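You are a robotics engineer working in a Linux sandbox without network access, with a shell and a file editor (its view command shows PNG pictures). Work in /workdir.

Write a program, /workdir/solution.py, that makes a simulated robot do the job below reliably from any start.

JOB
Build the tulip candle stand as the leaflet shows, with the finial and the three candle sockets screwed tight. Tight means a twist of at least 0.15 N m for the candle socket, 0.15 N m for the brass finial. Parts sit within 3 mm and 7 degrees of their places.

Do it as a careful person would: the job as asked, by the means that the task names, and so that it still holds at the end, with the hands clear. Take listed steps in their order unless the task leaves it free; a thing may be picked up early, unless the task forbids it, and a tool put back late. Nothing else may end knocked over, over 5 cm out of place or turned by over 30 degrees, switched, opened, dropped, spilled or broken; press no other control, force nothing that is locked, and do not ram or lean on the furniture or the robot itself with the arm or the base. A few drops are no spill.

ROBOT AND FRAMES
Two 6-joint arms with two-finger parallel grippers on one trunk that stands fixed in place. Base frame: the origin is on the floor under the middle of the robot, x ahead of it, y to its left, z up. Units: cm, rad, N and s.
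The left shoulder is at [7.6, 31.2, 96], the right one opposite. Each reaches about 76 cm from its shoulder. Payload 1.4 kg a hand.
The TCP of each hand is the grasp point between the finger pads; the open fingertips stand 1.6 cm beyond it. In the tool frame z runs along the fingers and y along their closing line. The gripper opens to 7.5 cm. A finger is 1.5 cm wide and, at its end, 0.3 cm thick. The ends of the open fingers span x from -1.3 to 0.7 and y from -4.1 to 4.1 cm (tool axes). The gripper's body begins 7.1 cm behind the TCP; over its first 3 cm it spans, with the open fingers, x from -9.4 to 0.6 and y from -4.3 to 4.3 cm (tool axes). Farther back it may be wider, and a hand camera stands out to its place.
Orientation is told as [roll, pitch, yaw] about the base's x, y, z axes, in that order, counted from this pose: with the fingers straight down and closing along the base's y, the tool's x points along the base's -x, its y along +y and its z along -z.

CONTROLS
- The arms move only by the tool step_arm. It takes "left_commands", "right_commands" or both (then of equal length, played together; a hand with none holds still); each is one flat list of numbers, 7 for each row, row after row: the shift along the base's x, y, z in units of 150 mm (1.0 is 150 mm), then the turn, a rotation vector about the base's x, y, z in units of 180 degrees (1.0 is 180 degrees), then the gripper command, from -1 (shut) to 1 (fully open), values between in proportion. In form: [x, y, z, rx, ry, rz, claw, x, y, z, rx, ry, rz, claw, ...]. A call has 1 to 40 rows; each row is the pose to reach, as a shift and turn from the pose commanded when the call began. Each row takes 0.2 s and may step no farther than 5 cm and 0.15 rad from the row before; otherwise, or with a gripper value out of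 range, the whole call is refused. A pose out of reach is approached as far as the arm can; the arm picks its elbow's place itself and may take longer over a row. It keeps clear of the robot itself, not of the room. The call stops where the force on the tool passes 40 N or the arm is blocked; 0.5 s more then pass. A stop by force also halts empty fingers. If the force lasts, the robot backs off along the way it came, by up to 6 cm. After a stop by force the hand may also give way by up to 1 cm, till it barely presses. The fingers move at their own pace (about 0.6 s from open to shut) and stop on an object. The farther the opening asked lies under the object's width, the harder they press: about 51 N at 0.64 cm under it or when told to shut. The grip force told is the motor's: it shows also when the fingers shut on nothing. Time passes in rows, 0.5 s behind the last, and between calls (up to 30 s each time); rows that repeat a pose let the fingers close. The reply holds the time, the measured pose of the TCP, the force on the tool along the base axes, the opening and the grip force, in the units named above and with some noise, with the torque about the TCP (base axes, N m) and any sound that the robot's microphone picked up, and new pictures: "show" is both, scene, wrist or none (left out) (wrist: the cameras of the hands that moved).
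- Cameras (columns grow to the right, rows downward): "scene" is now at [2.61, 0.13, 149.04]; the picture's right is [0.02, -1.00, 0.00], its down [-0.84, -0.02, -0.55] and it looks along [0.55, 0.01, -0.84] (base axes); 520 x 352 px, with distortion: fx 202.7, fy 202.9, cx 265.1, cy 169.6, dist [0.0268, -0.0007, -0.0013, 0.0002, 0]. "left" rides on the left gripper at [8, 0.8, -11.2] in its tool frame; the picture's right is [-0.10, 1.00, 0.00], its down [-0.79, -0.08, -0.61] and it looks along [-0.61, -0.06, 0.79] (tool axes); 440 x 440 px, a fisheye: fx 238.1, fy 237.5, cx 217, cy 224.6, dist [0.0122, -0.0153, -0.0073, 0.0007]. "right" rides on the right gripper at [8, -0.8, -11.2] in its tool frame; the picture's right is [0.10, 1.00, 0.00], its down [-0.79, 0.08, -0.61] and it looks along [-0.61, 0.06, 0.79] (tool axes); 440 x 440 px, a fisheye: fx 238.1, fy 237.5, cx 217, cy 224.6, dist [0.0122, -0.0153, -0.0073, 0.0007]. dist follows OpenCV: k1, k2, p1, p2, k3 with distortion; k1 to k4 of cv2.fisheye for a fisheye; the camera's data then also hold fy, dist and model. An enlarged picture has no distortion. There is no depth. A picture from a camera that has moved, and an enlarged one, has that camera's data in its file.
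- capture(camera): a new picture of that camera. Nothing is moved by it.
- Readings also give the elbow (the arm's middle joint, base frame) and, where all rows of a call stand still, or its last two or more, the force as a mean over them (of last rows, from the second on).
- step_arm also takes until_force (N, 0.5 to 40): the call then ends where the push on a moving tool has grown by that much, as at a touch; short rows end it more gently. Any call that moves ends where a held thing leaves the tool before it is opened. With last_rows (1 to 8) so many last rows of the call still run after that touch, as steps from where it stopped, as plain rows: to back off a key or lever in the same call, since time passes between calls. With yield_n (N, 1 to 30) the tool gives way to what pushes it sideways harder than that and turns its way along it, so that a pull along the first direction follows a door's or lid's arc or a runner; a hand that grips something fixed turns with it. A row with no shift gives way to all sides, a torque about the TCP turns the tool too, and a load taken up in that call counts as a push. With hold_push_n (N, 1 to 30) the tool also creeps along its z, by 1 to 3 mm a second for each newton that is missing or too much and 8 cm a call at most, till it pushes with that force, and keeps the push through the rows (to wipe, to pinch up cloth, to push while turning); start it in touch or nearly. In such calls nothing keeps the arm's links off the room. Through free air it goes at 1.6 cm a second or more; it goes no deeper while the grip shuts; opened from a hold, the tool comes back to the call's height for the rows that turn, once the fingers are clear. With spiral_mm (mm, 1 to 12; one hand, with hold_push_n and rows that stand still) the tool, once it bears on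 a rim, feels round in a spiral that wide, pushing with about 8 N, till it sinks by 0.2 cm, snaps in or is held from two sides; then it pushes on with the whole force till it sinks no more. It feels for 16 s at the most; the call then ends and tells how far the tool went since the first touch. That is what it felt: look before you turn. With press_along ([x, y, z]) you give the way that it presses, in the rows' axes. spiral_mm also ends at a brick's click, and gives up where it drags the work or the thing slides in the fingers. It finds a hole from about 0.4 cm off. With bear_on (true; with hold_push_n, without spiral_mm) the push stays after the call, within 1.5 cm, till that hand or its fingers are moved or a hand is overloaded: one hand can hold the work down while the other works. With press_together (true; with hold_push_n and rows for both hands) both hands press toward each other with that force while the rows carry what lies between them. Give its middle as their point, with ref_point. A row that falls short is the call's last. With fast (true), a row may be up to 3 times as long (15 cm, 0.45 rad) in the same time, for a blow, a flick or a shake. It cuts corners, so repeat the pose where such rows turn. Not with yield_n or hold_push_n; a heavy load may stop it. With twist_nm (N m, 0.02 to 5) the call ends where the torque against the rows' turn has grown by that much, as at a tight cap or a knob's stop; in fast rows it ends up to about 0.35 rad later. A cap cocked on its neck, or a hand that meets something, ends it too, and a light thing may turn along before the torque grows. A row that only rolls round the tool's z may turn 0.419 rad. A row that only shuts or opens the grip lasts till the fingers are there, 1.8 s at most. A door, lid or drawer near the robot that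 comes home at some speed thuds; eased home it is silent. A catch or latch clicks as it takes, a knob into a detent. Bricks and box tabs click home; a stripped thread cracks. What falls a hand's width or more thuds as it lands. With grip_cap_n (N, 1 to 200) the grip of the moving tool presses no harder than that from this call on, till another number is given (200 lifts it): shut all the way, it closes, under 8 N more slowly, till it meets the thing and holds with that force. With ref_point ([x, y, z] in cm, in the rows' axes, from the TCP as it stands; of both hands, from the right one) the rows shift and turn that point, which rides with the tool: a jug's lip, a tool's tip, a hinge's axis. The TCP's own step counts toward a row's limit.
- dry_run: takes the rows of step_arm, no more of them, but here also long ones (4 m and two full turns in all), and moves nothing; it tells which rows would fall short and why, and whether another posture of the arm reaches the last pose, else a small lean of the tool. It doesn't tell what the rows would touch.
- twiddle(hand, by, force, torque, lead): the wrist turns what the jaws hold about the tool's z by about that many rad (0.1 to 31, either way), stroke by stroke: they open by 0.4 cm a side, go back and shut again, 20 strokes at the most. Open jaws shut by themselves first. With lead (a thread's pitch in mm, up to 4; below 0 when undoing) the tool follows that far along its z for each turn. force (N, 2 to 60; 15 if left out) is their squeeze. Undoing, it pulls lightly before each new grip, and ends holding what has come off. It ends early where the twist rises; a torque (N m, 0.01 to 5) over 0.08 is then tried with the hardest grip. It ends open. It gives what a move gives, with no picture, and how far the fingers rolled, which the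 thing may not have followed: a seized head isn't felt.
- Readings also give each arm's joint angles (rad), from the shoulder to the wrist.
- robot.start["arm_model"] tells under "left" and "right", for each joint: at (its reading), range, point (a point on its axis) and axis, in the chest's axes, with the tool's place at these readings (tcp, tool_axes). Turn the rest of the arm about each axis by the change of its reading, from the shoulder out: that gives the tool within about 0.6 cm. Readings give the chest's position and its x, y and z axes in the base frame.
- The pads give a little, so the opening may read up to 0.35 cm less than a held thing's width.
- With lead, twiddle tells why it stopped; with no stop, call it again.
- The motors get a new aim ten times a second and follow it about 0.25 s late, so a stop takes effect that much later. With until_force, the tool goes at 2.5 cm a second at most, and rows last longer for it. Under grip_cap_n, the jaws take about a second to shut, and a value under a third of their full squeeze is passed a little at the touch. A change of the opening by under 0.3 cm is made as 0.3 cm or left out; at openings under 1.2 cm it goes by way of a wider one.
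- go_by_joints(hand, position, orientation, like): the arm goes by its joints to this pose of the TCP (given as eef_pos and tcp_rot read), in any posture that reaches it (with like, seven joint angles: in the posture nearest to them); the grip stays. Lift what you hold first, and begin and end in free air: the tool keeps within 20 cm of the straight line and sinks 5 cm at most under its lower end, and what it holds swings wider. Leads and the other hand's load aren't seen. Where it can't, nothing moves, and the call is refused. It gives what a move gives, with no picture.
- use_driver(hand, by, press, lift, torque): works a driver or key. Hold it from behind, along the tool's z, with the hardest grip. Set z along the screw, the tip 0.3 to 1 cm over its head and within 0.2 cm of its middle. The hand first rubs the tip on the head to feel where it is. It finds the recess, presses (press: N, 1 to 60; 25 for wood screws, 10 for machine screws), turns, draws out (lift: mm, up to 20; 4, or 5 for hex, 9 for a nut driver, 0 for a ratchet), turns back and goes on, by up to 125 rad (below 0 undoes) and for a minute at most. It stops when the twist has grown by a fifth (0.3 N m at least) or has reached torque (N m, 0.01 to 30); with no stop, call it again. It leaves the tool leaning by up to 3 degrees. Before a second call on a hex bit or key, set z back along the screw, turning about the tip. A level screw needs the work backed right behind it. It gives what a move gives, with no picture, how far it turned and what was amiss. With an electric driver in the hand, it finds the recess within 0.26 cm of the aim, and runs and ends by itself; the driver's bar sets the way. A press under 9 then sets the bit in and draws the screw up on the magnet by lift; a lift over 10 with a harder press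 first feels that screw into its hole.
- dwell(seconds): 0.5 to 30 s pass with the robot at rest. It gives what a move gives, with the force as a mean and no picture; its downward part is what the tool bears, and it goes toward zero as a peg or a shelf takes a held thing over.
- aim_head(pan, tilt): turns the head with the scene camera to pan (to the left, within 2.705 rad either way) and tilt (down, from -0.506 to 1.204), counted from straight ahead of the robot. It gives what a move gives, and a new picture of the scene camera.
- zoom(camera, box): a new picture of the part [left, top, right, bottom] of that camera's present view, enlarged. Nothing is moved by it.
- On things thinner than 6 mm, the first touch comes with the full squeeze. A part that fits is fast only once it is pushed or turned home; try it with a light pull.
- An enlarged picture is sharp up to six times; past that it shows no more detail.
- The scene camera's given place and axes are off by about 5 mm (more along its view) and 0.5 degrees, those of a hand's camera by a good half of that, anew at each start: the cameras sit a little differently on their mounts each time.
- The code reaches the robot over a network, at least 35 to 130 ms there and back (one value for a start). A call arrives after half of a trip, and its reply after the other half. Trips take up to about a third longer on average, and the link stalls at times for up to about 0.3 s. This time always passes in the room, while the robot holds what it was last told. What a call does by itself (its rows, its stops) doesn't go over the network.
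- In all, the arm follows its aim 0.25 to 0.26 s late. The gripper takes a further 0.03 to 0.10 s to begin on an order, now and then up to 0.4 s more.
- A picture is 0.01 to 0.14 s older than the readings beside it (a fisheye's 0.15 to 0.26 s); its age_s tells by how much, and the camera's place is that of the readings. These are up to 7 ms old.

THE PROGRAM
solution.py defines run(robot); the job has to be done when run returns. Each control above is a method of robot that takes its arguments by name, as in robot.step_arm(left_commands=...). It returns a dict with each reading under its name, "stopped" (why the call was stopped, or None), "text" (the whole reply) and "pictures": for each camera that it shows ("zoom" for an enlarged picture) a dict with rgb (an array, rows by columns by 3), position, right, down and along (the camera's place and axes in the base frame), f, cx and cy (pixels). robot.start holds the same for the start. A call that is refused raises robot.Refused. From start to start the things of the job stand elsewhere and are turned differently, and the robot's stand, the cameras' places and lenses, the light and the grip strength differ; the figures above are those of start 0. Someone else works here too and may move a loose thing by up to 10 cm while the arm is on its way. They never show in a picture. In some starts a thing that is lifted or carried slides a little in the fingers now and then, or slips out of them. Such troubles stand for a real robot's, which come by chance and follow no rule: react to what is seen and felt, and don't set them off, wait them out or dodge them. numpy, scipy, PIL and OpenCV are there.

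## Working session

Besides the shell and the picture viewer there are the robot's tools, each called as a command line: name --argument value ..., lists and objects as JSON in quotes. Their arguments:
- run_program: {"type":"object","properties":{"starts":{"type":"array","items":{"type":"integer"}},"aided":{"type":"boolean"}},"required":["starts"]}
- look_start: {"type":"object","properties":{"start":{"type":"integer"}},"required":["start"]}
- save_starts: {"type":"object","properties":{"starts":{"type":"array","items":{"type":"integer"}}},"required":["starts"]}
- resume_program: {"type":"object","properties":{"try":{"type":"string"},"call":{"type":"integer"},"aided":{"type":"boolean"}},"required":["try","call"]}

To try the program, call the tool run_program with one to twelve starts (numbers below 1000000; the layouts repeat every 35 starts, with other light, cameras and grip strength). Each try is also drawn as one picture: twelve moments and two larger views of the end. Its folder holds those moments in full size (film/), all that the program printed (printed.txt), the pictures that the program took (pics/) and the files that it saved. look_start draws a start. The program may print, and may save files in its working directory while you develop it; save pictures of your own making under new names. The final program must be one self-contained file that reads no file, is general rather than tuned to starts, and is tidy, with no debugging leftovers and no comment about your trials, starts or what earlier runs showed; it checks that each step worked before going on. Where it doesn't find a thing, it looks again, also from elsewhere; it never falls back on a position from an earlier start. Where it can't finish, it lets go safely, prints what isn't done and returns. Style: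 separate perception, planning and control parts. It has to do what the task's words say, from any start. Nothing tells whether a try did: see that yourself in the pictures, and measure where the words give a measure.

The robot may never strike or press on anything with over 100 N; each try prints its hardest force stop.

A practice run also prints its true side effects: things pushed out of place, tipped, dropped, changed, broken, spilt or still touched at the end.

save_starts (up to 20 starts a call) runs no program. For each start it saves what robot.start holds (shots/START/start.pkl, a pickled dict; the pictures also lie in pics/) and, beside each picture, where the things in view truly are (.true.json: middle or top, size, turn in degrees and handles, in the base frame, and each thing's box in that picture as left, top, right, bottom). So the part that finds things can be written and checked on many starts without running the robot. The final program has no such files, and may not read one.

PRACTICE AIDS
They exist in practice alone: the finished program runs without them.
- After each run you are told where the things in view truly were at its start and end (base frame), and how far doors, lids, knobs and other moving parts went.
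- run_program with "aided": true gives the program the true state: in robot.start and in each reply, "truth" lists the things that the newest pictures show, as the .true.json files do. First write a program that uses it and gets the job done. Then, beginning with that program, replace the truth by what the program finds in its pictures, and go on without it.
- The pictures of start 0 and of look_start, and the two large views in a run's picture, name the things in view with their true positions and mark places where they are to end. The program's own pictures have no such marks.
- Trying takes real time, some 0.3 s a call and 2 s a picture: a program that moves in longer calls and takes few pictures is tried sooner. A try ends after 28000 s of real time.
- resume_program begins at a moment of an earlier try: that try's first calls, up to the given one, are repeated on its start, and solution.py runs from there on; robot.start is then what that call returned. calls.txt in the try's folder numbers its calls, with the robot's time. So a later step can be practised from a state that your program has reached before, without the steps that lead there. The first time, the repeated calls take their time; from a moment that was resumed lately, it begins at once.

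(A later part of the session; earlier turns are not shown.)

```bash
cd /workdir && ls && wc -l src/*.py dev.py x1.py && cat runs/008_start0/printed.txt | head -80
```

```text
__pycache__
base0.py
c1.py
c2.py
calib.pkl
cams.pkl
cams2.pkl
cams3.pkl
dev.py
e1.py
e2.py
e3.py
e4.py
e5.py
kin.py
m1.py
m2.py
m3.py
mk.sh
models.py
mont.py
old
par.json
pics
runs
shapefit.py
shots
solution.py
src
start0
t1.py
t2.py
t3.py
t4.py
t5.py
t6.py
t7.py
t8.py
t9.py
v
view.py
x1.py
  112 src/10_geom.py
  144 src/20_shape.py
  104 src/25_parts.py
  108 src/30_estimate.py
  293 src/35_fit.py
   49 src/40_eyes.py
  253 src/50_arm.py
  161 src/60_plan.py
   63 dev.py
   85 x1.py
 1372 total
True 2
  go [-0.17  0.    1.72  0.24 -0.02 -0.09]
  #1 calib (0.5s): right 0.70/176 d1.5; foot 0.48/597 d6.6
  #2 calib (0.2s): right 0.64/126 d0.2; foot 0.61/543 d0.5
  off [ 4.93  2.02  2.97 -5.47 19.28 -2.92] mount [-0.58 -1.08  0.13  0.24 -0.13 -0.13]
  go [-3.96 -2.45 -6.05 -0.86  0.94 -0.07]
  #3 calib (0.4s): right 0.59/151 d0.2; foot 0.64/545 d0.9
  off [ 3.98  1.86  2.35 -3.19 17.16 -0.78] mount [-0.49 -1.43  0.38  0.18 -0.21 -0.23]
  go [-0.72 -0.66 -0.13 -0.26 -0.1  -0.17]
  go [ 0.13  0.13  0.39 -0.14  0.01 -0.08]
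  #4 calib (0.5s): left 0.73/176 d2.6; foot 0.49/585 d11.1
  #5 calib (0.2s): left 0.74/124 d0.2; foot 0.62/529 d0.7
  off [16.4   3.27 -6.39 -0.14 40.1  -2.59] mount [-2.28 -0.26  0.71 -0.07 -0.06 -0.11]
  go [-4.04  1.81 -4.42  0.49  1.14  0.17]
  #6 calib (0.4s): left 0.58/149 d0.1; foot 0.62/563 d2.4
  off [19.29  1.05 -3.18 -2.76 49.42  1.92] mount [-2.68 -0.18  0.51 -0.    0.18 -0.11]
  go [-0.02 -0.18  0.6  -0.18  0.12  0.02]
  #7 foot (0.4s): left 0.69/118 d0.1; foot 0.65/464 d0.0
  mv [ 0.79 -0.11  0.57  0.12 -0.04 -0.11] f [-0.2  0.4  2.4] lag [ 5.27 13.71  8.97 -8.9   7.71 -4.89]
  #8 foot (0.3s): left 0.70/151 d0.0; foot 0.69/409 d0.7
  err [ 0.45 -0.18  0.12  0.19  0.04 -0.19]
  width 1.65
  load 3 [ 0.36  0.17  0.8  -0.24 -0.11  0.12] f [-1.5   1.1  -3.12] T [-0.03 -0.15  0.09] w 1.65
  load 6 [ 0.52 -0.06  1.42 -0.26 -0.23  0.21] f [-1.45  0.86 -6.69] T [-0.06 -0.05  0.02] w 1.65
  load 9 [ 0.6  -0.88  1.79 -0.34 -0.21  0.07] f [-2.26  1.03 -9.52] T [-0.06 -0.06 -0.01] w 1.65
  load 10 [ 0.91 -0.72  2.24 -0.39 -0.32  0.12] f [  0.18   0.15 -10.09] T [-0.01  0.04 -0.03] w 1.65
  load 11 [ 1.02 -0.65  2.4  -0.46 -0.28  0.14] f [ -0.61   0.41 -11.03] T [ 0.   -0.03 -0.03] w 1.65
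  load 12 [ 1.08 -0.81  2.61 -0.47 -0.27  0.05] f [ -2.3    1.83 -12.25] T [-0.06 -0.09  0.05] w 1.65
  load 13 [ 1.17 -0.82  2.91 -0.52 -0.37  0.05] f [ -2.35   1.41 -13.83] T [-0.03 -0.04  0.02] w 1.65
  load 14 [ 1.18 -1.12  2.9  -0.44 -0.42  0.11] f [ -0.95   0.54 -14.18] T [0.01 0.01 0.03] w 1.65
  load 15 [ 1.39 -0.92  2.95 -0.5  -0.36  0.25] f [  0.04  -0.42 -14.1 ] T [ 0.03  0.07 -0.02] w 1.65
  load 16 [ 1.24 -1.5   3.26 -0.63 -0.41  0.07] f [  0.4   -0.21 -15.11] T [0.01 0.06 0.01] w 1.65
  load 17 [ 2.21 -2.18  4.52 -0.79 -0.64  0.05] f [ -0.51  -0.2  -15.03] T [0.06 0.1  0.  ] w 1.65
   [call 30 stopped: stopped in row 3 (left hand): the arm was blocked; the commanded pose is now the measured one]
  load 18 [ 0.63 -1.08  1.22 -0.42  0.09 -0.13] f [ -0.03   0.31 -15.41] T [ 0.15  0.04 -0.03] w 1.65
  truth [([48.2, 2.2, 82.0], -118.0, 1)]
   [call 32 stopped: stopped in row 7 (left hand): the arm was blocked; the commanded pose is now the measured one]
Traceback (most recent call last):
  File "solution.py", line 1323, in run
    fine(L, shifted(start, 1.2 * Z), free=False); fine(L, shifted(start, 1.2 * Z), free=False); tr('foot')
    ~~~~^^^^^^^^^^^^^^^^^^^^^^^^^^^^^^^^^^^^^^^^
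  File "solution.py", line 1295, in fine
    arm.move(goal, stride, **k); print('  mv', difference(arm.at, goal) * MM, 'f', arm.force, 'lag', (arm.aim - arm.joints) * 1e3)
    ~~~~~~~~^^^^^^^^^^^^^^^^^^^
  File "solution.py", line 1047, in move
    self.follow(self.track(line(self.at, goal, stride)), **options)
    ~~~~~~~~~~~^^^^^^^^^^^^^^^^^^^^^^^^^^^^^^^^^^^^^^^^^^^^^^^^^^^^
  File "solution.py", line 1039, in follow
    raise Trouble('the %s arm was stopped: %s' % (self.side, stopped))
<run_path>.Trouble: the left arm was stopped: stopped in row 7 (left hand): the arm was blocked; the commanded pose is now the measured one
```

```bash
cd /workdir && cat src/00* src/10_geom.py src/20_shape.py src/25_parts.py 2>/dev/null
```

```text
import math

import cv2
import numpy as np
from scipy.linalg import block_diag
from scipy.spatial import ConvexHull
from scipy.spatial.transform import Rotation

# =====================================================================================
# Geometry (centimetres and radians; a pose is a 4 x 4 matrix)
# =====================================================================================

X, Y, Z = np.eye(3)
DEG = math.pi / 180


def unit(v):
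    v = np.asarray(v, float)
    return v / np.maximum(np.linalg.norm(v, axis=-1, keepdims=True), 1e-12)


def rot(vector):
    return cv2.Rodrigues(np.array(vector, float))[0]


def rotvec(matrix):
    return Rotation.from_matrix(matrix).as_rotvec()


def square_up(matrix):
    left, _, right = np.linalg.svd(matrix)
    return left @ right


def pose(position=(0, 0, 0), axes=None):
    out = np.eye(4)
    out[:3, 3] = position
    if axes is not None:
        out[:3, :3] = axes
    return out


def upright(position, yaw=0.0):
    return pose(position, rot(Z * yaw))


def inv(a):
    return pose(-a[:3, :3].T @ a[:3, 3], a[:3, :3].T)


def apply(a, points):
    return np.asarray(points, float) @ a[:3, :3].T + a[:3, 3]


def shifted(a, shift):
    return pose(a[:3, 3] + shift, a[:3, :3])


def nudged(a, twist):
    """The pose shifted by twist[:3] and turned about its own origin by twist[3:]."""
    return pose(a[:3, 3] + twist[:3], rot(twist[3:]) @ a[:3, :3])


def difference(a, b):
    """The twist that nudges b into a."""
    return np.r_[a[:3, 3] - b[:3, 3], rotvec(a[:3, :3] @ b[:3, :3].T)]


def between(a, b, share):
    return nudged(a, share * difference(b, a))


def lever(arm):
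    """Carries a twist about one point over to a point that lies arm away from it."""
    out = np.eye(6)
    out[:3, 3:] = [[0, arm[2], -arm[1]], [-arm[2], 0, arm[0]], [arm[1], -arm[0], 0]]
    return out


def both(axes):
    """Turns the two halves of a twist."""
    out = np.zeros((6, 6))
    out[:3, :3] = out[3:, 3:] = axes
    return out


def turned_about(a, point, angle):
    """The pose turned about the vertical through a point."""
    return upright(point, angle) @ pose(-np.asarray(point)) @ a


def turn_between(a, b):
    """The shortest rotation that takes direction a to direction b."""
    axis = np.cross(a, b)
    return rot(unit(axis) * math.atan2(np.linalg.norm(axis), np.dot(a, b)))


def heading(azimuth):
    return np.array([math.cos(azimuth), math.sin(azimuth), 0.0])


def azimuth_of(v):
    return math.atan2(v[1], v[0])


def wrap(angle, period=2 * math.pi):
    return (angle + period / 2) % period - period / 2


def lean_of(a):
    return math.acos(min(1.0, max(-1.0, a[2, 2])))


# =====================================================================================
# Perception: shapes, with the edges that they show and the sight lines that they block
# =====================================================================================

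class Shape:
    """A rigid body made of turned surfaces and convex blocks."""

    def __init__(self, spacing=0.15, error=0.03):
        self.spacing, self.error = spacing, error
        self.cones = []
        self.blocks = []
        self.creases = []
        self.flanks = []
        self.packed = None

    def lathe(self, profile, at=None, smooth=(), silent=(), colour=0):
        """A surface turned about z from (radius, height) points, with the material on their left.

        Corners listed in smooth show an edge only as an outline; faces listed in silent show none.
        """
        at = np.eye(4) if at is None else at
        profile = np.asarray(profile, float)
        step = unit(np.diff(profile, axis=0))
        normals = np.c_[step[:, 1], -step[:, 0]]
        for i, ((r0, z0), (r1, z1)) in enumerate(zip(profile[:-1], profile[1:])):
            self.cones.append(np.r_[at[:3, 3], at[:3, 2], r0, z0, r1, z1])
            if abs(z1 - z0) > 0.1 and normals[i, 0] > 0 and i not in silent:
                count = max(1, round(math.hypot(r1 - r0, z1 - z0) / self.spacing))
                for t in (np.arange(count) + 0.5) / count:
                    self.flanks.append(np.r_[at[:3, 3], at[:3, 2], r0 + t * (r1 - r0), z0 + t * (z1 - z0),
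                                             normals[i], colour])
        for i in range(1, len(profile) - 1):
            radius, height = profile[i]
            if radius < 0.05 or (i in silent and i - 1 in silent):
                continue
            count = max(12, round(2 * math.pi * radius / self.spacing))
            angle = np.arange(count) * 2 * math.pi / count
            out = np.outer(np.cos(angle), at[:3, 0]) + np.outer(np.sin(angle), at[:3, 1])
            up = at[:3, 2]
            self.creases.append(np.c_[at[:3, 3] + radius * out + height * up, np.cross(up, out),
                                      normals[i - 1, 0] * out + normals[i - 1, 1] * up,
                                      normals[i, 0] * out + normals[i, 1] * up,
                                      np.full(count, i not in smooth), np.full(count, colour)])
        return self

    def tube(self, path, radius):
        """A bent rod through the given points."""
        path = np.asarray(path, float)
        for a, b in zip(path[:-1], path[1:]):
            self.lathe([(radius, 0), (radius, np.linalg.norm(b - a))], pose(a, turn_between(Z, unit(b - a))))
        return self

    def block(self, corners, at=None, edges=True, colour=0):
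        """A convex block from its corners."""
        corners = np.asarray(corners, float) if at is None else apply(at, corners)
        planes = ConvexHull(corners).equations
        _, first = np.unique(np.round(planes, 4) + 0.0, axis=0, return_index=True)
        planes = planes[np.sort(first)]
        self.blocks.append(planes)
        if edges:
            on = np.abs(corners @ planes[:, :3].T + planes[:, 3]) < 1e-3
            for i in range(len(corners)):
                for j in range(i):
                    faces = np.flatnonzero(on[i] & on[j])
                    if len(faces) == 2:
                        self.edge(corners[i], corners[j], *planes[faces, :3], colour=colour)
        return self

    def box(self, x, y, z, at=None, edges=True, colour=0):
        return self.block([(a, b, c) for a in x for b in y for c in z], at, edges, colour)

    def edge(self, a, b, normal_a, normal_b, colour=0, crease=True):
        """A straight edge between two faces; unless it is a crease it shows only as an outline."""
        count = max(1, round(np.linalg.norm(b - a) / self.spacing))
        t = (np.arange(count) + 0.5) / count
        self.creases.append(np.c_[a + np.outer(t, b - a),
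                                  np.tile(np.r_[unit(b - a), normal_a, normal_b, crease, colour], (count, 1))])
        return self

    def pack(self):
        if self.packed is None:
            most = max([len(b) for b in self.blocks], default=1)
            blocks = np.array([np.vstack([b] + [b[:1]] * (most - len(b))) for b in self.blocks]).reshape(-1, most, 4)
            creases = np.vstack(self.creases) if self.creases else np.zeros((0, 14))
            self.packed = np.array(self.cones).reshape(-1, 10), blocks, creases, np.array(self.flanks).reshape(-1, 11)
        return self.packed

    def edges(self, eye):
        """Edge points as seen from eye: place, tangent, outward normal, is outline, can show, colour."""
        _, _, creases, flanks = self.pack()
        view = unit(eye - creases[:, :3])
        facing_a, facing_b = (np.sum(view * creases[:, k:k + 3], axis=1) for k in (6, 9))
        outline = facing_a * facing_b < 0
        shows = outline | ((creases[:, 12] > 0) & (facing_a > 0) & (facing_b > 0))
        parts = [(creases[:, :3], creases[:, 3:6], unit(creases[:, 6:9] + creases[:, 9:12]), outline, shows,
                  creases[:, 13])]
        origin, axis = flanks[:, :3], flanks[:, 3:6]
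        radius, height, n_out, n_up = (flanks[:, k, None] for k in range(6, 10))
        eye_up = np.sum((eye - origin) * axis, axis=1, keepdims=True)
        across = eye - origin - eye_up * axis
        distance = np.maximum(np.linalg.norm(across, axis=1, keepdims=True), 1e-9)
        cosine = (radius - n_up / n_out * (eye_up - height)) / distance
        exists = np.abs(cosine[:, 0]) < 0.98
        cosine = np.clip(cosine, -1, 1)
        for side in (1, -1):
            out = (cosine * across + side * np.sqrt(1 - cosine ** 2) * np.cross(axis, across)) / distance
            parts.append((origin + radius * out + height * axis, n_out * axis - n_up * out,
                          n_out * out + n_up * axis, exists, exists, flanks[:, 10]))
        return [np.concatenate(column) for column in zip(*parts)]

    def hides(self, eye, points):
        """Which of the points this shape hides from eye."""
        cones, blocks, _, _ = self.pack()
        rays = points - eye
        hidden = np.zeros(len(points), bool)
        with np.errstate(divide='ignore', invalid='ignore'):
            if len(cones):
                offset, axis = eye - cones[:, :3], cones[:, 3:6]
                r0, z0, r1, z1 = cones[:, 6:].T
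                eye_up, ray_up = np.sum(offset * axis, axis=1), rays @ axis.T
                aa = np.sum(rays * rays, axis=1)[:, None] - ray_up ** 2
                ab = rays @ offset.T - ray_up * eye_up
                bb = np.sum(offset * offset, axis=1) - eye_up ** 2
                flat = np.abs(z1 - z0) < 1e-3
                t = (z0 - eye_up) / ray_up
                square = aa * t * t + 2 * ab * t + bb
                hit = flat & (t > 0) & (t < 1) & ((square - r0 ** 2) * (square - r1 ** 2) < 0)
                slope = (r1 - r0) / np.where(flat, 1, z1 - z0)
                base = r0 + slope * (eye_up - z0)
                a, b, c = aa - (slope * ray_up) ** 2, ab - base * slope * ray_up, bb - base ** 2
                root = np.sqrt(b * b - a * c)
                for t in ((root - b) / a, (-root - b) / a):
                    height = eye_up + t * ray_up
                    hit |= ~flat & (t > 0) & (t < 1) & ((height - z0) * (height - z1) < 0)
                hidden |= hit.any(axis=1)
            if len(blocks):
                rate = np.einsum('bfk,nk->nbf', blocks[:, :, :3], rays)
                t = -(blocks[:, :, :3] @ eye + blocks[:, :, 3]) / rate
                enters = np.where(rate < 0, t, 0).max(axis=2)
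                leaves = np.where(rate >= 0, t, 1).min(axis=2)
                hidden |= (enters < np.minimum(leaves, 1)).any(axis=1)
        return hidden


# =====================================================================================
# What the parts look like, where they go and how they are held
# =====================================================================================

POCKET_RADIUS, PLATE_TOP, POCKET_TOP, POST_TOP, STUD_TOP = 1.8, 10.5, 12.5, 13.4, 15.8
CUP_REACH, CUP_TOP, CUP_STUD_TOP, PEG_TOP = 6.6, 3.6, 4.8, 3.1
TRAY_FLOOR = 0.6
THIRD = 2 * math.pi / 3


def foot_shape():
    shape = Shape().lathe([
        (0, 0), (6.8, 0), (6.8, 2.0), (6.2, 2.6), (3.6, 2.6), (3.0, 3.2), (1.1, 4.2), (0.9, 4.95), (1.75, 6.42),
        (0.79, 8.42), (1.39, 9.39), (2.9, 10.18), (2.9, PLATE_TOP), (0.85, PLATE_TOP), (0.85, POST_TOP),
        (0.37, POST_TOP), (0.37, STUD_TOP - 0.08), (0.29, STUD_TOP), (0, STUD_TOP)])
    for k in range(3):
        at = upright((0, 0, 0), k * THIRD)
        shape.box((POCKET_RADIUS - 0.82, POCKET_RADIUS + 0.82), (-0.82, 0.82), (PLATE_TOP + 0.002, POCKET_TOP), at)
        shape.block([(x, y, z) for y in (-0.38, 0.38)
                     for x, z in ((2.3, 9.59), (2.3, 10.49), (6.98, 10.29), (6.98, 10.49))], at)
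        shape.box((5.94, 6.98), (-0.484, 0.484), (10.492, 10.88), at)
    return shape


def branch_shape():
    shape = Shape().box((-0.55, 0.55), (-0.55, 0.55), (1.95, PEG_TOP)).box((-0.5, 0.5), (-0.5, 0.5), (0, 1.948))
    shape.tube([(x, 0, z) for x, z in ((0.55, 2.585), (1.46, 2.585), (2.27, 2.31), (3.19, 1.25), (4.06, 0.81),
                                       (5.45, 0.79), (6.33, 1.27), (6.66, 2.16))], 0.38)
    return shape.lathe([(0, 2.39), (0.48, 2.39), (0.88, 2.59), (0.88, CUP_TOP), (0.27, CUP_TOP),
                        (0.27, CUP_STUD_TOP - 0.08), (0.19, CUP_STUD_TOP), (0, CUP_STUD_TOP)], pose((CUP_REACH, 0, 0)))


class Kind:
    """One kind of part.

    bulk lists upright cylinders (x, y, radius, bottom, top) that enclose it. It is gripped on a round side of
    grip_radius that stands grip_at along its x, with the fingertips tip_height above its bottom.
    """

    def __init__(self, name, shape, bulk, weight, grip_radius, tip_height, squeeze, grip_at=0.0):
        self.name, self.shape, self.bulk, self.weight = name, shape, np.array(bulk, float), weight
        self.grip_radius, self.tip_height, self.squeeze, self.grip_at = grip_radius, tip_height, squeeze, grip_at
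        self.height = self.bulk[:, 4].max()
        self.middle = np.array([grip_at / 2, 0, self.height / 2])
        self.size = math.hypot(grip_at / 2 + self.bulk[:, 2].max(), self.height / 2)

    def __repr__(self):
        return self.name


def turned(profile, smooth=()):
    return Shape().lathe(profile, smooth=smooth)


FOOT = Kind('foot', foot_shape(),
            [(0, 0, 6.8, 0, 2.6), (0, 0, 2.9, 2.6, POCKET_TOP), (0, 0, 0.85, POCKET_TOP, POST_TOP), (0, 0, 0.4, POST_TOP, STUD_TOP)]
            + [(*(r * heading(k * THIRD))[:2], 0.7, 9.7, 10.9) for k in range(3) for r in (3.6, 5.0, 6.4)],
            weight=12.0, grip_radius=0.85, tip_height=POCKET_TOP + 0.15, squeeze=200)
BRANCH = Kind('branch', branch_shape(),
              [(0, 0, 0.8, 0, PEG_TOP), (1.6, 0, 0.7, 1.9, 3.0), (3.0, 0, 0.7, 0.8, 2.3), (4.4, 0, 0.7, 0.4, 1.2),
               (CUP_REACH, 0, 0.9, 0.6, CUP_TOP), (CUP_REACH, 0, 0.3, CUP_TOP, CUP_STUD_TOP)],
              weight=0.7, grip_radius=0.88, tip_height=2.3, squeeze=200, grip_at=CUP_REACH)
DISC = Kind('locking disc', turned([(0.42, 0.01), (0.42, 0), (2.59, 0), (2.59, 0.9), (0.42, 1.1), (0.42, 0.01)]),
            [(0, 0, 2.6, 0, 1.1)], weight=0.8, grip_radius=2.59, tip_height=0.15, squeeze=25)
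FINIAL = Kind('finial', turned([(0, 0), (1.33, 0), (1.33, 1.8), (0.5, 2.41), (0.78, 3.09), (0.13, 4.3), (0, 4.3)]),
              [(0, 0, 1.35, 0, 2.1), (0, 0, 0.8, 2.1, 4.3)], weight=0.5, grip_radius=1.33, tip_height=0.35, squeeze=25)
PAN = Kind('wax pan', turned([(0.36, 0.01), (0.36, 0), (2.78, 0), (2.78, 0.96), (2.66, 0.96), (2.66, 0.15), (0.36, 0.15),
                              (0.36, 0.01)]),
           [(0, 0, 2.8, 0, 1.0)], weight=0.3, grip_radius=2.78, tip_height=0.15, squeeze=20)
SOCKET = Kind('candle socket', turned([(0, 0), (1.435, 0), (1.435, 2.4), (1.28, 2.7), (0.9, 2.7), (0.75, 2.52), (0.75, 1.2),
                                       (0, 1.2)], smooth=(2, 5)),
              [(0, 0, 1.45, 0, 2.7)], weight=0.5, grip_radius=1.435, tip_height=1.15, squeeze=25)
CANDLE = Kind('candle', turned([(0, 0), (0.7, 0), (0.7, 5.59), (0.31, 6.2), (0, 6.2)], smooth=(2,)),
              [(0, 0, 0.7, 0, 6.7)], weight=0.1, grip_radius=0.7, tip_height=2.8, squeeze=12)
GLASS = Kind('glass', turned([(1.7, 0.01), (1.7, 0), (1.88, 0), (1.88, 1.68), (1.88, 2.19), (2.76, 4.34), (2.52, 5.66),
                              (2.3, 7.18), (2.82, 9.04), (2.61, 9.04), (2.1, 7.18), (1.7, 0.01)], smooth=(4, 5, 6, 7, 10)),
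             [(0, 0, 1.9, 0, 2.5), (0, 0, 2.85, 2.5, 9.05)], weight=0.5, grip_radius=2.8, tip_height=3.6, squeeze=15)
RING = Shape().lathe([(0, 0), (1.385, 0), (1.385, 1.4), (0.8, 1.4), (0.8, 0.01)])
CRATE = Shape().box((-1.01, 1.01), (-1.01, 1.01), (0, 1.79))

FULL_OPENING = 7.5
FINGER_TIP = np.array([0.69, 0.0, 1.45])
FINGER_SECTIONS = np.array([
    [(0.69, 0.0, 1.45), (-0.43, 0.0, 1.44), (-0.43, 0.28, 1.44), (0.69, 0.28, 1.45)],
    [(0.68, 0.02, -0.4), (-2.03, 0.02, -0.4), (-2.03, 0.69, -0.4), (0.68, 0.49, -0.4)],
    [(0.62, 0.11, -3.7), (-4.4, 0.11, -3.7), (-4.4, 0.93, -3.7), (0.62, 1.82, -3.7)],
    [(0.6, 0.2, -7.1), (-9.4, 0.2, -7.1), (-9.4, 1.5, -7.1), (0.6, 2.6, -7.1)]])


def gripper_shape(opening):
    """The two fingers, of which the outlines near the tips are known well, and the body behind them."""
    shape = Shape(0.15, 0.1)
    for side in (1, -1):
        sections = (FINGER_SECTIONS + (0, opening / 2, 0)) * (1, side, 1)
        for i, (near, far) in enumerate(zip(sections[:-1], sections[1:])):
            shape.block(np.vstack([near, far]), edges=False)
            normals = unit(np.cross(np.roll(far, -1, 0) - near, far - np.roll(near, -1, 0)))
            normals *= np.sign(np.sum(normals * (near - near.mean(axis=0)), axis=1, keepdims=True))
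            for j in range(4 if i < 2 else 0):
                shape.edge(near[j], far[j], normals[j - 1], normals[j], crease=False)
                if i == 0:
                    shape.edge(near[j], near[(j + 1) % 4], normals[j], Z, crease=False)
    return shape.box((-9.4, 0.6), (-4.6, 4.6), (-10.1, -7.1), edges=False).box((-7.4, -1.4), (-3, 3), (-20, -10.1), edges=False)
```

```bash
cd /workdir && cat src/30_estimate.py src/35_fit.py src/40_eyes.py
```

```text
# =====================================================================================
# Perception: one joint estimate of where the cameras, the hands and the parts are
# =====================================================================================

def spread(shift, lean, height=None, yaw=None):
    """Standard deviations of a pose, from centimetres and degrees."""
    return np.array([shift, shift, shift if height is None else height,
                     lean * DEG, lean * DEG, (lean if yaw is None else yaw) * DEG])


class Estimate:
    """A Gaussian over all the small corrections that the frames need."""

    def __init__(self):
        self.mean, self.cov = np.zeros(0), np.zeros((0, 0))

    def add(self, deviations):
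        block = slice(len(self.mean), len(self.mean) + len(deviations))
        self.mean = np.r_[self.mean, np.zeros(len(deviations))]
        self.cov = block_diag(self.cov, np.diag(np.square(deviations)))
        return block

    def restart(self, block, deviations, rows=None):
        """Makes a block zero: a new unknown, or one that follows from the others by rows."""
        change = np.eye(len(self.mean))
        change[block] = 0 if rows is None else rows
        self.cov = change @ self.cov @ change.T
        self.mean = self.mean.copy()
        self.mean[block] = 0
        self.loosen(block, deviations)

    def loosen(self, block, deviations):
        self.cov = self.cov.copy()
        self.cov[block, block] += np.diag(np.square(deviations))

    def save(self):
        return self.mean, self.cov

    def restore(self, saved):
        self.mean, self.cov = saved

    def correct(self, errors, rows, prior=None):
        """One Gauss-Newton step that brings weighted errors, with their slopes, to terms with a prior."""
        mean, cov = prior or self.save()
        information = rows.T @ rows
        pull = information @ (self.mean - mean) - rows.T @ errors
        cov = np.linalg.solve(np.eye(len(mean)) + cov @ information, cov)
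        self.cov = (cov + cov.T) / 2
        self.mean = mean + self.cov @ pull


class Anchor:
    """A pose that is taken as given."""

    def __init__(self, estimate, at=None):
        self.estimate = estimate
        self.at = np.eye(4) if at is None else at

    def slope(self):
        return np.zeros((6, len(self.estimate.mean)))


class Frame:
    """An uncertain pose relative to a parent; with a shape it is a body."""

    def __init__(self, parent, nominal, deviations, shape=None):
        self.estimate, self.parent, self.nominal, self.shape = parent.estimate, parent, nominal, shape
        self.block = self.estimate.add(deviations)

    @property
    def local(self):
        return nudged(self.nominal, self.estimate.mean[self.block])

    @property
    def at(self):
        return self.parent.at @ self.local

    def slope(self):
        """How the frame's twist, in the base's axes, depends on the estimate."""
        above = self.parent.at
        rows = lever(above[:3, :3] @ self.local[:3, 3]) @ self.parent.slope()
        rows[:, self.block] += both(above[:3, :3])
        return rows

    def seen_from(self, other):
        """The pose in another frame, and its slope in that frame's axes."""
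        here, there = self.at, other.at
        return inv(there) @ here, both(there[:3, :3].T) @ (self.slope() - lever(here[:3, 3] - there[:3, 3]) @ other.slope())

    def doubt(self, other):
        """Standard deviations of the pose in another frame."""
        rows = self.seen_from(other)[1]
        return np.sqrt(np.maximum(np.sum(rows @ self.estimate.cov * rows, axis=1), 0))

    def put(self, parent, nominal, deviations):
        """Forgets where the frame was."""
        self.parent, self.nominal = parent, nominal
        self.estimate.restart(self.block, deviations)

    def attach(self, parent, deviations):
        """Lets the frame ride on another parent from where it is now."""
        nominal, rows = self.seen_from(parent)
        self.parent, self.nominal = parent, nominal
        self.estimate.restart(self.block, deviations, rows)

    def loosen(self, deviations):
        self.estimate.loosen(self.block, deviations)

# =====================================================================================
# Perception: pictures, and the fit of shapes to the edges in them
# =====================================================================================

def camera_pose(data):
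    return pose(data['position'], square_up(np.array([data['right'], data['down'], data['along']], float).T))


class Lens:
    """How a camera, given as a frame, maps points to pixels."""

    def __init__(self, data, camera):
        self.camera = camera
        self.size = np.array(data['rgb'].shape[1::-1])
        self.focal = np.array([data['f'], data.get('fy', data['f'])], float)
        self.centre = np.array([data['cx'], data['cy']], float)
        self.model, self.dist = data.get('model'), data.get('dist')

    def lens(self, points):
        """Pixels of points given in the camera's axes."""
        if self.model == 'fisheye':
            off = np.maximum(np.hypot(points[:, 0], points[:, 1]), 1e-9)
            angle = np.arctan2(off, points[:, 2])
            square = np.minimum(angle, 1.2) ** 2
            gain = angle * (1 + sum(k * square ** (i + 1) for i, k in enumerate(self.dist))) / off
            return points[:, :2] * gain[:, None] * self.focal + self.centre
        flat = points[:, :2] / np.maximum(points[:, 2:], 1e-3)
        if self.model is not None:
            k1, k2, p1, p2, k3 = self.dist
            x, y = flat.T
            square = np.minimum(x * x + y * y, 4)
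            flat = flat * (1 + square * (k1 + square * (k2 + square * k3)))[:, None] + np.c_[
                2 * p1 * x * y + p2 * (square + 2 * x * x), p1 * (square + 2 * y * y) + 2 * p2 * x * y]
        return flat * self.focal + self.centre

    def project(self, points):
        return self.lens(apply(inv(self.camera.at), np.atleast_2d(points)))

    def slopes(self, points):
        """Pixels of the points, and how they move with the points (n x 2 x 3)."""
        nearby = self.project(np.vstack([points + 1e-3 * e for e in (0, X, Y, Z)])).reshape(4, -1, 2)
        return nearby[0], np.moveaxis(nearby[1:] - nearby[0], 0, 2) * 1e3

    def rays(self, pixels):
        """Directions of sight of pixels."""
        pixels = np.atleast_2d(pixels)
        flat = (pixels - self.centre) / self.focal

        def direction():
            if self.model != 'fisheye':
                return np.c_[flat, np.ones(len(flat))]
            angle = np.maximum(np.linalg.norm(flat, axis=1, keepdims=True), 1e-9)
            return np.c_[flat * np.sin(angle) / angle, np.cos(angle)]

        for _ in range(6):
            flat = flat + 0.9 * (pixels - self.lens(direction())) / self.focal
        return unit(direction() @ self.camera.at[:3, :3].T)

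    def on_level(self, pixels, height):
        """Where the sight lines of pixels meet a level plane."""
        eye, rays = self.camera.at[:3, 3], self.rays(pixels)
        return eye + rays * ((height - eye[2]) / np.minimum(rays[:, 2:], -1e-3))

    def inside(self, pixels, margin=3):
        within = np.all((pixels > margin) & (pixels < self.size - 1 - margin), axis=1)
        if self.model == 'fisheye':
            within &= np.linalg.norm((pixels - self.centre) / self.focal, axis=1) < 1.0
        return within


class Picture(Lens):
    """One picture, with the edges in it."""

    BINS = 8

    def __init__(self, data, camera):
        super().__init__(data, camera)
        self.rgb = np.ascontiguousarray(data['rgb'])
        tone = cv2.GaussianBlur(np.sqrt(self.rgb.astype(np.float32) + 12), (0, 0), 0.9)
        self.slope = [cv2.Sobel(tone, cv2.CV_32F, *order, ksize=3) / 8 for order in ((1, 0), (0, 1))]
        self.grain = max(0.02, float(np.percentile(np.sqrt(sum(g ** 2 for g in self.slope).sum(axis=2)), 30)))
        self.maps = {}

    @staticmethod
    def sample(image, pixels):
        shape = pixels.shape[:-1]
        flat = pixels.reshape(shape[0], -1, 2).astype(np.float32)
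        values = cv2.remap(image, flat, None, cv2.INTER_LINEAR, borderMode=cv2.BORDER_REPLICATE)
        return values.reshape(shape + image.shape[2:])

    def salience(self, strength):
        return strength ** 2 / (strength ** 2 + (2.5 * self.grain + 0.08) ** 2)

    def edges_across(self, pixels, normals, reach, keep=5):
        """For each pixel the edges that cross its normal within reach: their offsets and their worth."""
        steps = np.arange(-math.ceil(reach) - 1, math.ceil(reach) + 2)
        tangents = normals[:, ::-1] * (-1, 1)
        grid = (pixels[:, None, None] + steps[None, :, None, None] * normals[:, None, None]
                + np.array([-1.5, 0, 1.5])[None, None, :, None] * tangents[:, None, None])
        gx, gy = (self.sample(g, grid).mean(axis=2) for g in self.slope)
        across = np.linalg.norm(gx * normals[:, None, :1] + gy * normals[:, None, 1:], axis=2)
        along = np.linalg.norm(gx * tangents[:, None, :1] + gy * tangents[:, None, 1:], axis=2)
        before, here, after = across[:, :-2], across[:, 1:-1], across[:, 2:]
        square_on = (here ** 2 / (here ** 2 + along[:, 1:-1] ** 2 + 1e-9)) ** 5
        worth = self.salience(here) * square_on * (0.6 + 0.4 * here / (across.max(axis=1, keepdims=True) + 1e-9))
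        worth = worth * ((here > before) & (here >= after))
        offsets = steps[1:-1] + np.clip(0.5 * (after - before) / np.maximum(2 * here - before - after, 1e-6), -1, 1)
        best = np.argsort(-worth, axis=1)[:, :keep]
        return np.take_along_axis(offsets, best, 1), np.take_along_axis(worth, best, 1)

    def edge_maps(self, slack):
        """For each direction, how much more edge lies within slack pixels than is usual thereabouts."""
        if slack not in self.maps:
            gx, gy = self.slope
            xx, yy, xy = (gx * gx).sum(axis=2), (gy * gy).sum(axis=2), (gx * gy).sum(axis=2)
            size, angle = np.sqrt(xx + yy), 0.5 * np.arctan2(2 * xy, xx - yy)
            ridge = self.salience(size) * (size >= 0.8 * cv2.dilate(size, np.ones((3, 3), np.uint8)))
            maps = []
            for k in range(self.BINS):
                one = (ridge * np.cos(angle - k * math.pi / self.BINS) ** 12).astype(np.float32)
                one = cv2.dilate(one, cv2.getStructuringElement(cv2.MORPH_ELLIPSE, (2 * slack - 1,) * 2))
                one = cv2.GaussianBlur(one, (0, 0), 0.4 + 0.4 * slack)
                maps.append(one - 0.6 * cv2.blur(one, (10 * slack + 11,) * 2))
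            self.maps[slack] = np.array(maps)
        return self.maps[slack]


class Sighting:
    """The edge points of one body that one picture should show."""

    def __init__(self, picture, body, blockers, most=500):
        self.picture, self.body = picture, body
        at, eye = body.at, picture.camera.at[:3, 3]
        points, tangents, outward, outline, shows, colour = body.shape.edges(apply(inv(at), eye))
        index = np.flatnonzero(shows & picture.inside(picture.project(apply(at, points))))
        spacing = body.shape.spacing * max(1.0, len(index) / (2 * most))
        if len(index) > 2 * most:
            index = index[np.linspace(0, len(index) - 1, 2 * most).astype(int)]
        self.framed = len(index)
        lifted = apply(at, points + 0.03 * outward)
        for other in dict.fromkeys([body, *blockers]):
            back = inv(other.at)
            index = index[~other.shape.hides(apply(back, eye), apply(back, lifted[index]))]
        pixels, slope = picture.slopes(apply(at, points[index]))
        along = np.einsum('nij,nj->ni', slope, tangents[index] @ at[:3, :3].T)
        normals = unit(along)[:, ::-1] * (-1, 1)
        outward = np.einsum('nij,nj->ni', slope, outward[index] @ at[:3, :3].T)
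        self.normals = normals * np.where(np.sum(normals * outward, axis=1, keepdims=True) < 0, -1, 1)
        self.points, self.pixels = points[index], pixels
        self.outline, self.colour = outline[index], colour[index]
        self.weights = np.where(self.outline, 1.0, 0.6) * np.minimum(np.linalg.norm(along, axis=1) * spacing / 3, 1)
        self.scale = float(np.median(np.linalg.norm(slope, axis=2))) if len(index) else 1.0
        self.offsets = self.worth = None

    def __len__(self):
        return len(self.points)

    def search(self, reach):
        self.offsets, self.worth = self.picture.edges_across(self.pixels, self.normals, reach)

    def misses(self, pixels, tolerance):
        """How far the likeliest edge lies from each point, and how much it counts."""
        gaps = self.offsets - np.sum((pixels - self.pixels) * self.normals, axis=1, keepdims=True)
        likely = self.worth / (1 + (gaps / tolerance) ** 2) ** 2
        best = np.argmax(likely, axis=1)[:, None]
        return np.take_along_axis(gaps, best, 1)[:, 0], np.take_along_axis(likely, best, 1)[:, 0]

    def support(self, tolerance=2.5):
        """The share of the expected edges that the picture does show."""
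        if len(self) < 6:
            return 0.0
        self.search(2 * tolerance)
        return float(np.sum(self.misses(self.pixels, tolerance)[1] * self.weights) / np.sum(self.weights))

    def motion(self):
        """Present pixels of the points, their slopes by the body's twist, and that twist's by the estimate."""
        body, camera = self.body.at, self.picture.camera.at
        points = apply(body, self.points)
        pixels, slope = self.picture.slopes(points)
        by_twist = np.concatenate([slope, np.cross((points - body[:3, 3])[:, None], slope)], 2)
        return pixels, by_twist, self.body.slope() - lever(body[:3, 3] - camera[:3, 3]) @ self.picture.camera.slope()

    def doubt(self):
        """By how many pixels the points are uncertain."""
        _, by_twist, rows = self.motion()
        cov = rows @ self.body.estimate.cov @ rows.T
        return math.sqrt(max(0.0, np.mean(np.sum(by_twist @ cov * by_twist, axis=(1, 2)))))


class Fit:
    """Corrects the estimate until the bodies' edges lie on those in the pictures."""

    def __init__(self, estimate, pictures, bodies, blockers):
        self.estimate, self.pictures, self.bodies, self.blockers = estimate, pictures, bodies, blockers
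        self.prior = estimate.save()

    def sighting(self, picture, body, most=400):
        return Sighting(picture, body, self.blockers, most)

    def undo(self):
        self.estimate.restore(self.prior)

    @staticmethod
    def condensed(errors, by_twist, rows):
        """The same least-squares term in six rows."""
        basis, triangle = np.linalg.qr(by_twist)
        return basis.T @ errors, triangle @ rows

    def step(self, terms, prior):
        if terms:
            errors, rows = zip(*terms)
            self.estimate.correct(np.concatenate(errors), np.vstack(rows), prior)

    def refine(self, tolerances=(5, 3, 2, 1.5), views=None, prior=None):
        views = views or [(picture, body) for picture in self.pictures for body in self.bodies]
        for tolerance in tolerances:
            sightings = [s for s in (self.sighting(*view) for view in views) if len(s) >= 6]
            views = [(s.picture, s.body) for s in sightings]
            for s in sightings:
                s.search(2 * tolerance + 1)
            for _ in range(3):
                terms = []
                for s in sightings:
                    pixels, by_twist, rows = s.motion()
                    gaps, likely = s.misses(pixels, tolerance)
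                    share = min(1.0, 100 / np.sum(s.weights))
                    noise = math.hypot(0.5 * tolerance, s.body.shape.error * s.scale)
                    weight = np.sqrt(likely * s.weights * share) / noise
                    across = np.einsum('ni,nij->nj', s.normals, by_twist)
                    terms.append(self.condensed(-gaps * weight, across * weight[:, None], rows))
                self.step(terms, prior or self.prior)
        return self

    def slide(self, picture, bodies, reach, turns=(0.0,), scales=(1.0,)):
        """Finds where in the picture, within reach pixels, the bodies' edges fit best, and moves them there."""
        sightings = [s for s in (self.sighting(picture, body, 200) for body in bodies) if len(s) >= 6]
        if not sightings:
            return self
        pixels = np.vstack([s.pixels for s in sightings])
        normals = np.vstack([s.normals for s in sightings])
        weights = np.concatenate([s.weights for s in sightings])
        middle, best = pixels.mean(axis=0), (-np.inf, None)
        slack = 2 if np.ptp(pixels, axis=0).max() < 220 else 3
        span = int(reach) // slack * slack
        margin = span + 40
        maps = np.pad(picture.edge_maps(slack), ((0, 0), (margin, margin), (margin, margin)))
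        steps = np.arange(-span, span + 1, slack)
        nearness = 1 - 0.15 * np.add.outer(steps ** 2, steps ** 2) / max(span, 1) ** 2
        for turn in turns:
            bins = np.round((np.arctan2(normals[:, 1], normals[:, 0]) + turn) / math.pi * picture.BINS).astype(int)
            for scale in scales:
                matrix = scale * rot(Z * turn)[:2, :2]
                moved = np.clip(np.round((pixels - middle) @ matrix.T + middle), -39, picture.size + 38)
                total = 0
                for (x, y), k, weight in zip(moved.astype(int) + margin, bins % picture.BINS, weights):
                    total = total + weight * maps[k, y - span:y + span + 1:slack, x - span:x + span + 1:slack]
                total = total * nearness
                row, column = np.unravel_index(np.argmax(total), total.shape)
                if total[row, column] > best[0]:
                    best = total[row, column], (matrix, np.array([steps[column], steps[row]]))
        matrix, shift = best[1]
        before = self.estimate.save()
        for _ in range(3):
            terms = []
            for s in sightings:
                now, by_twist, rows = s.motion()
                weight = math.sqrt(3 / len(pixels)) / slack
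                errors = now - ((s.pixels - middle) @ matrix.T + middle + shift)
                terms.append(self.condensed(errors.ravel() * weight, by_twist.reshape(-1, 6) * weight, rows))
            self.step(terms, before)
        return self

    def run(self):
        """Finds body after body in each picture, then fits them all together."""
        for picture in self.pictures:
            for body in self.bodies:
                sighting = self.sighting(picture, body, 150)
                doubt = sighting.doubt() if len(sighting) >= 12 else 0
                if doubt > 2:
                    size = np.sqrt(np.mean(np.sum((sighting.pixels - sighting.pixels.mean(axis=0)) ** 2, axis=1)))
                    warp = min(0.03, 0.5 * doubt / size)
                    wide = doubt > 10
                    self.slide(picture, [body], min(3 * doubt + 4, 150), (0, -warp, warp) if wide else (0.0,),
                               (1, 1 - 1.5 * warp, 1 + 1.5 * warp) if wide else (1.0,))
                    self.refine((5, 3), [(picture, body)], self.estimate.save())
        return self.refine()

    def support(self, body):
        """The share of a body's expected edges that the pictures show, and how many points that rests on."""
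        sightings = [self.sighting(picture, body) for picture in self.pictures]
        count = sum(len(s) for s in sightings)
        return sum(s.support() * len(s) for s in sightings) / max(count, 1), count

# =====================================================================================
# Perception: looking at the parts
# =====================================================================================

LOOSE = spread(0.15, 0.2, 0.03, 1.0)


class Part(Frame):
    """A part of the stand. Its parent is the table, the hand that holds it or the part that it sits on."""

    def __init__(self, kind, parent, nominal, deviations):
        super().__init__(parent, nominal, deviations, kind.shape)
        self.kind = kind
        self.holder = None

    @property
    def middle(self):
        return apply(self.at, self.kind.middle)


class Eyes:
    """The cameras, and what has been seen with them."""

    def __init__(self, robot, estimate, arms):
        self.robot, self.estimate, self.arms = robot, estimate, arms
        self.table = Frame(Anchor(estimate), upright((0, 0, 74.0)), spread(0, 0.02, 0.3, 0))
        self.lens = robot.start['pictures']['scene']
        self.camera = Frame(Anchor(estimate, camera_pose(self.lens)), np.eye(4), spread(0.4, 0.5, 0.7))
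        self.parts = []

    def zoom(self, arm, centre, radius):
        """An enlarged picture round a point, by an arm's camera or, with None, by the head's."""
        owner = arm or self
        whole = Lens(owner.lens, owner.camera)
        pixel = whole.project(centre)[0]
        half = max(radius * whole.focal[0] / np.linalg.norm(centre - owner.camera.at[:3, 3]), whole.size[1] / 12)
        half = np.minimum(half * whole.size / whole.size[1], whole.size / 2)
        pixel = np.clip(pixel, half, whole.size - half)
        box = [int(round(v)) for v in (*(pixel - half), *(pixel + half))]
        reply = self.robot.zoom(camera=arm.side if arm else 'scene', box=box)
        return Picture(reply['pictures']['zoom'], owner.camera)

    def whole(self, arm):
        name = arm.side if arm else 'scene'
        return Picture(self.robot.capture(camera=name)['pictures'][name], (arm or self).camera)

    def fit(self, pictures, bodies):
        return Fit(self.estimate, pictures, bodies, [*self.arms, *self.parts]).run()
```

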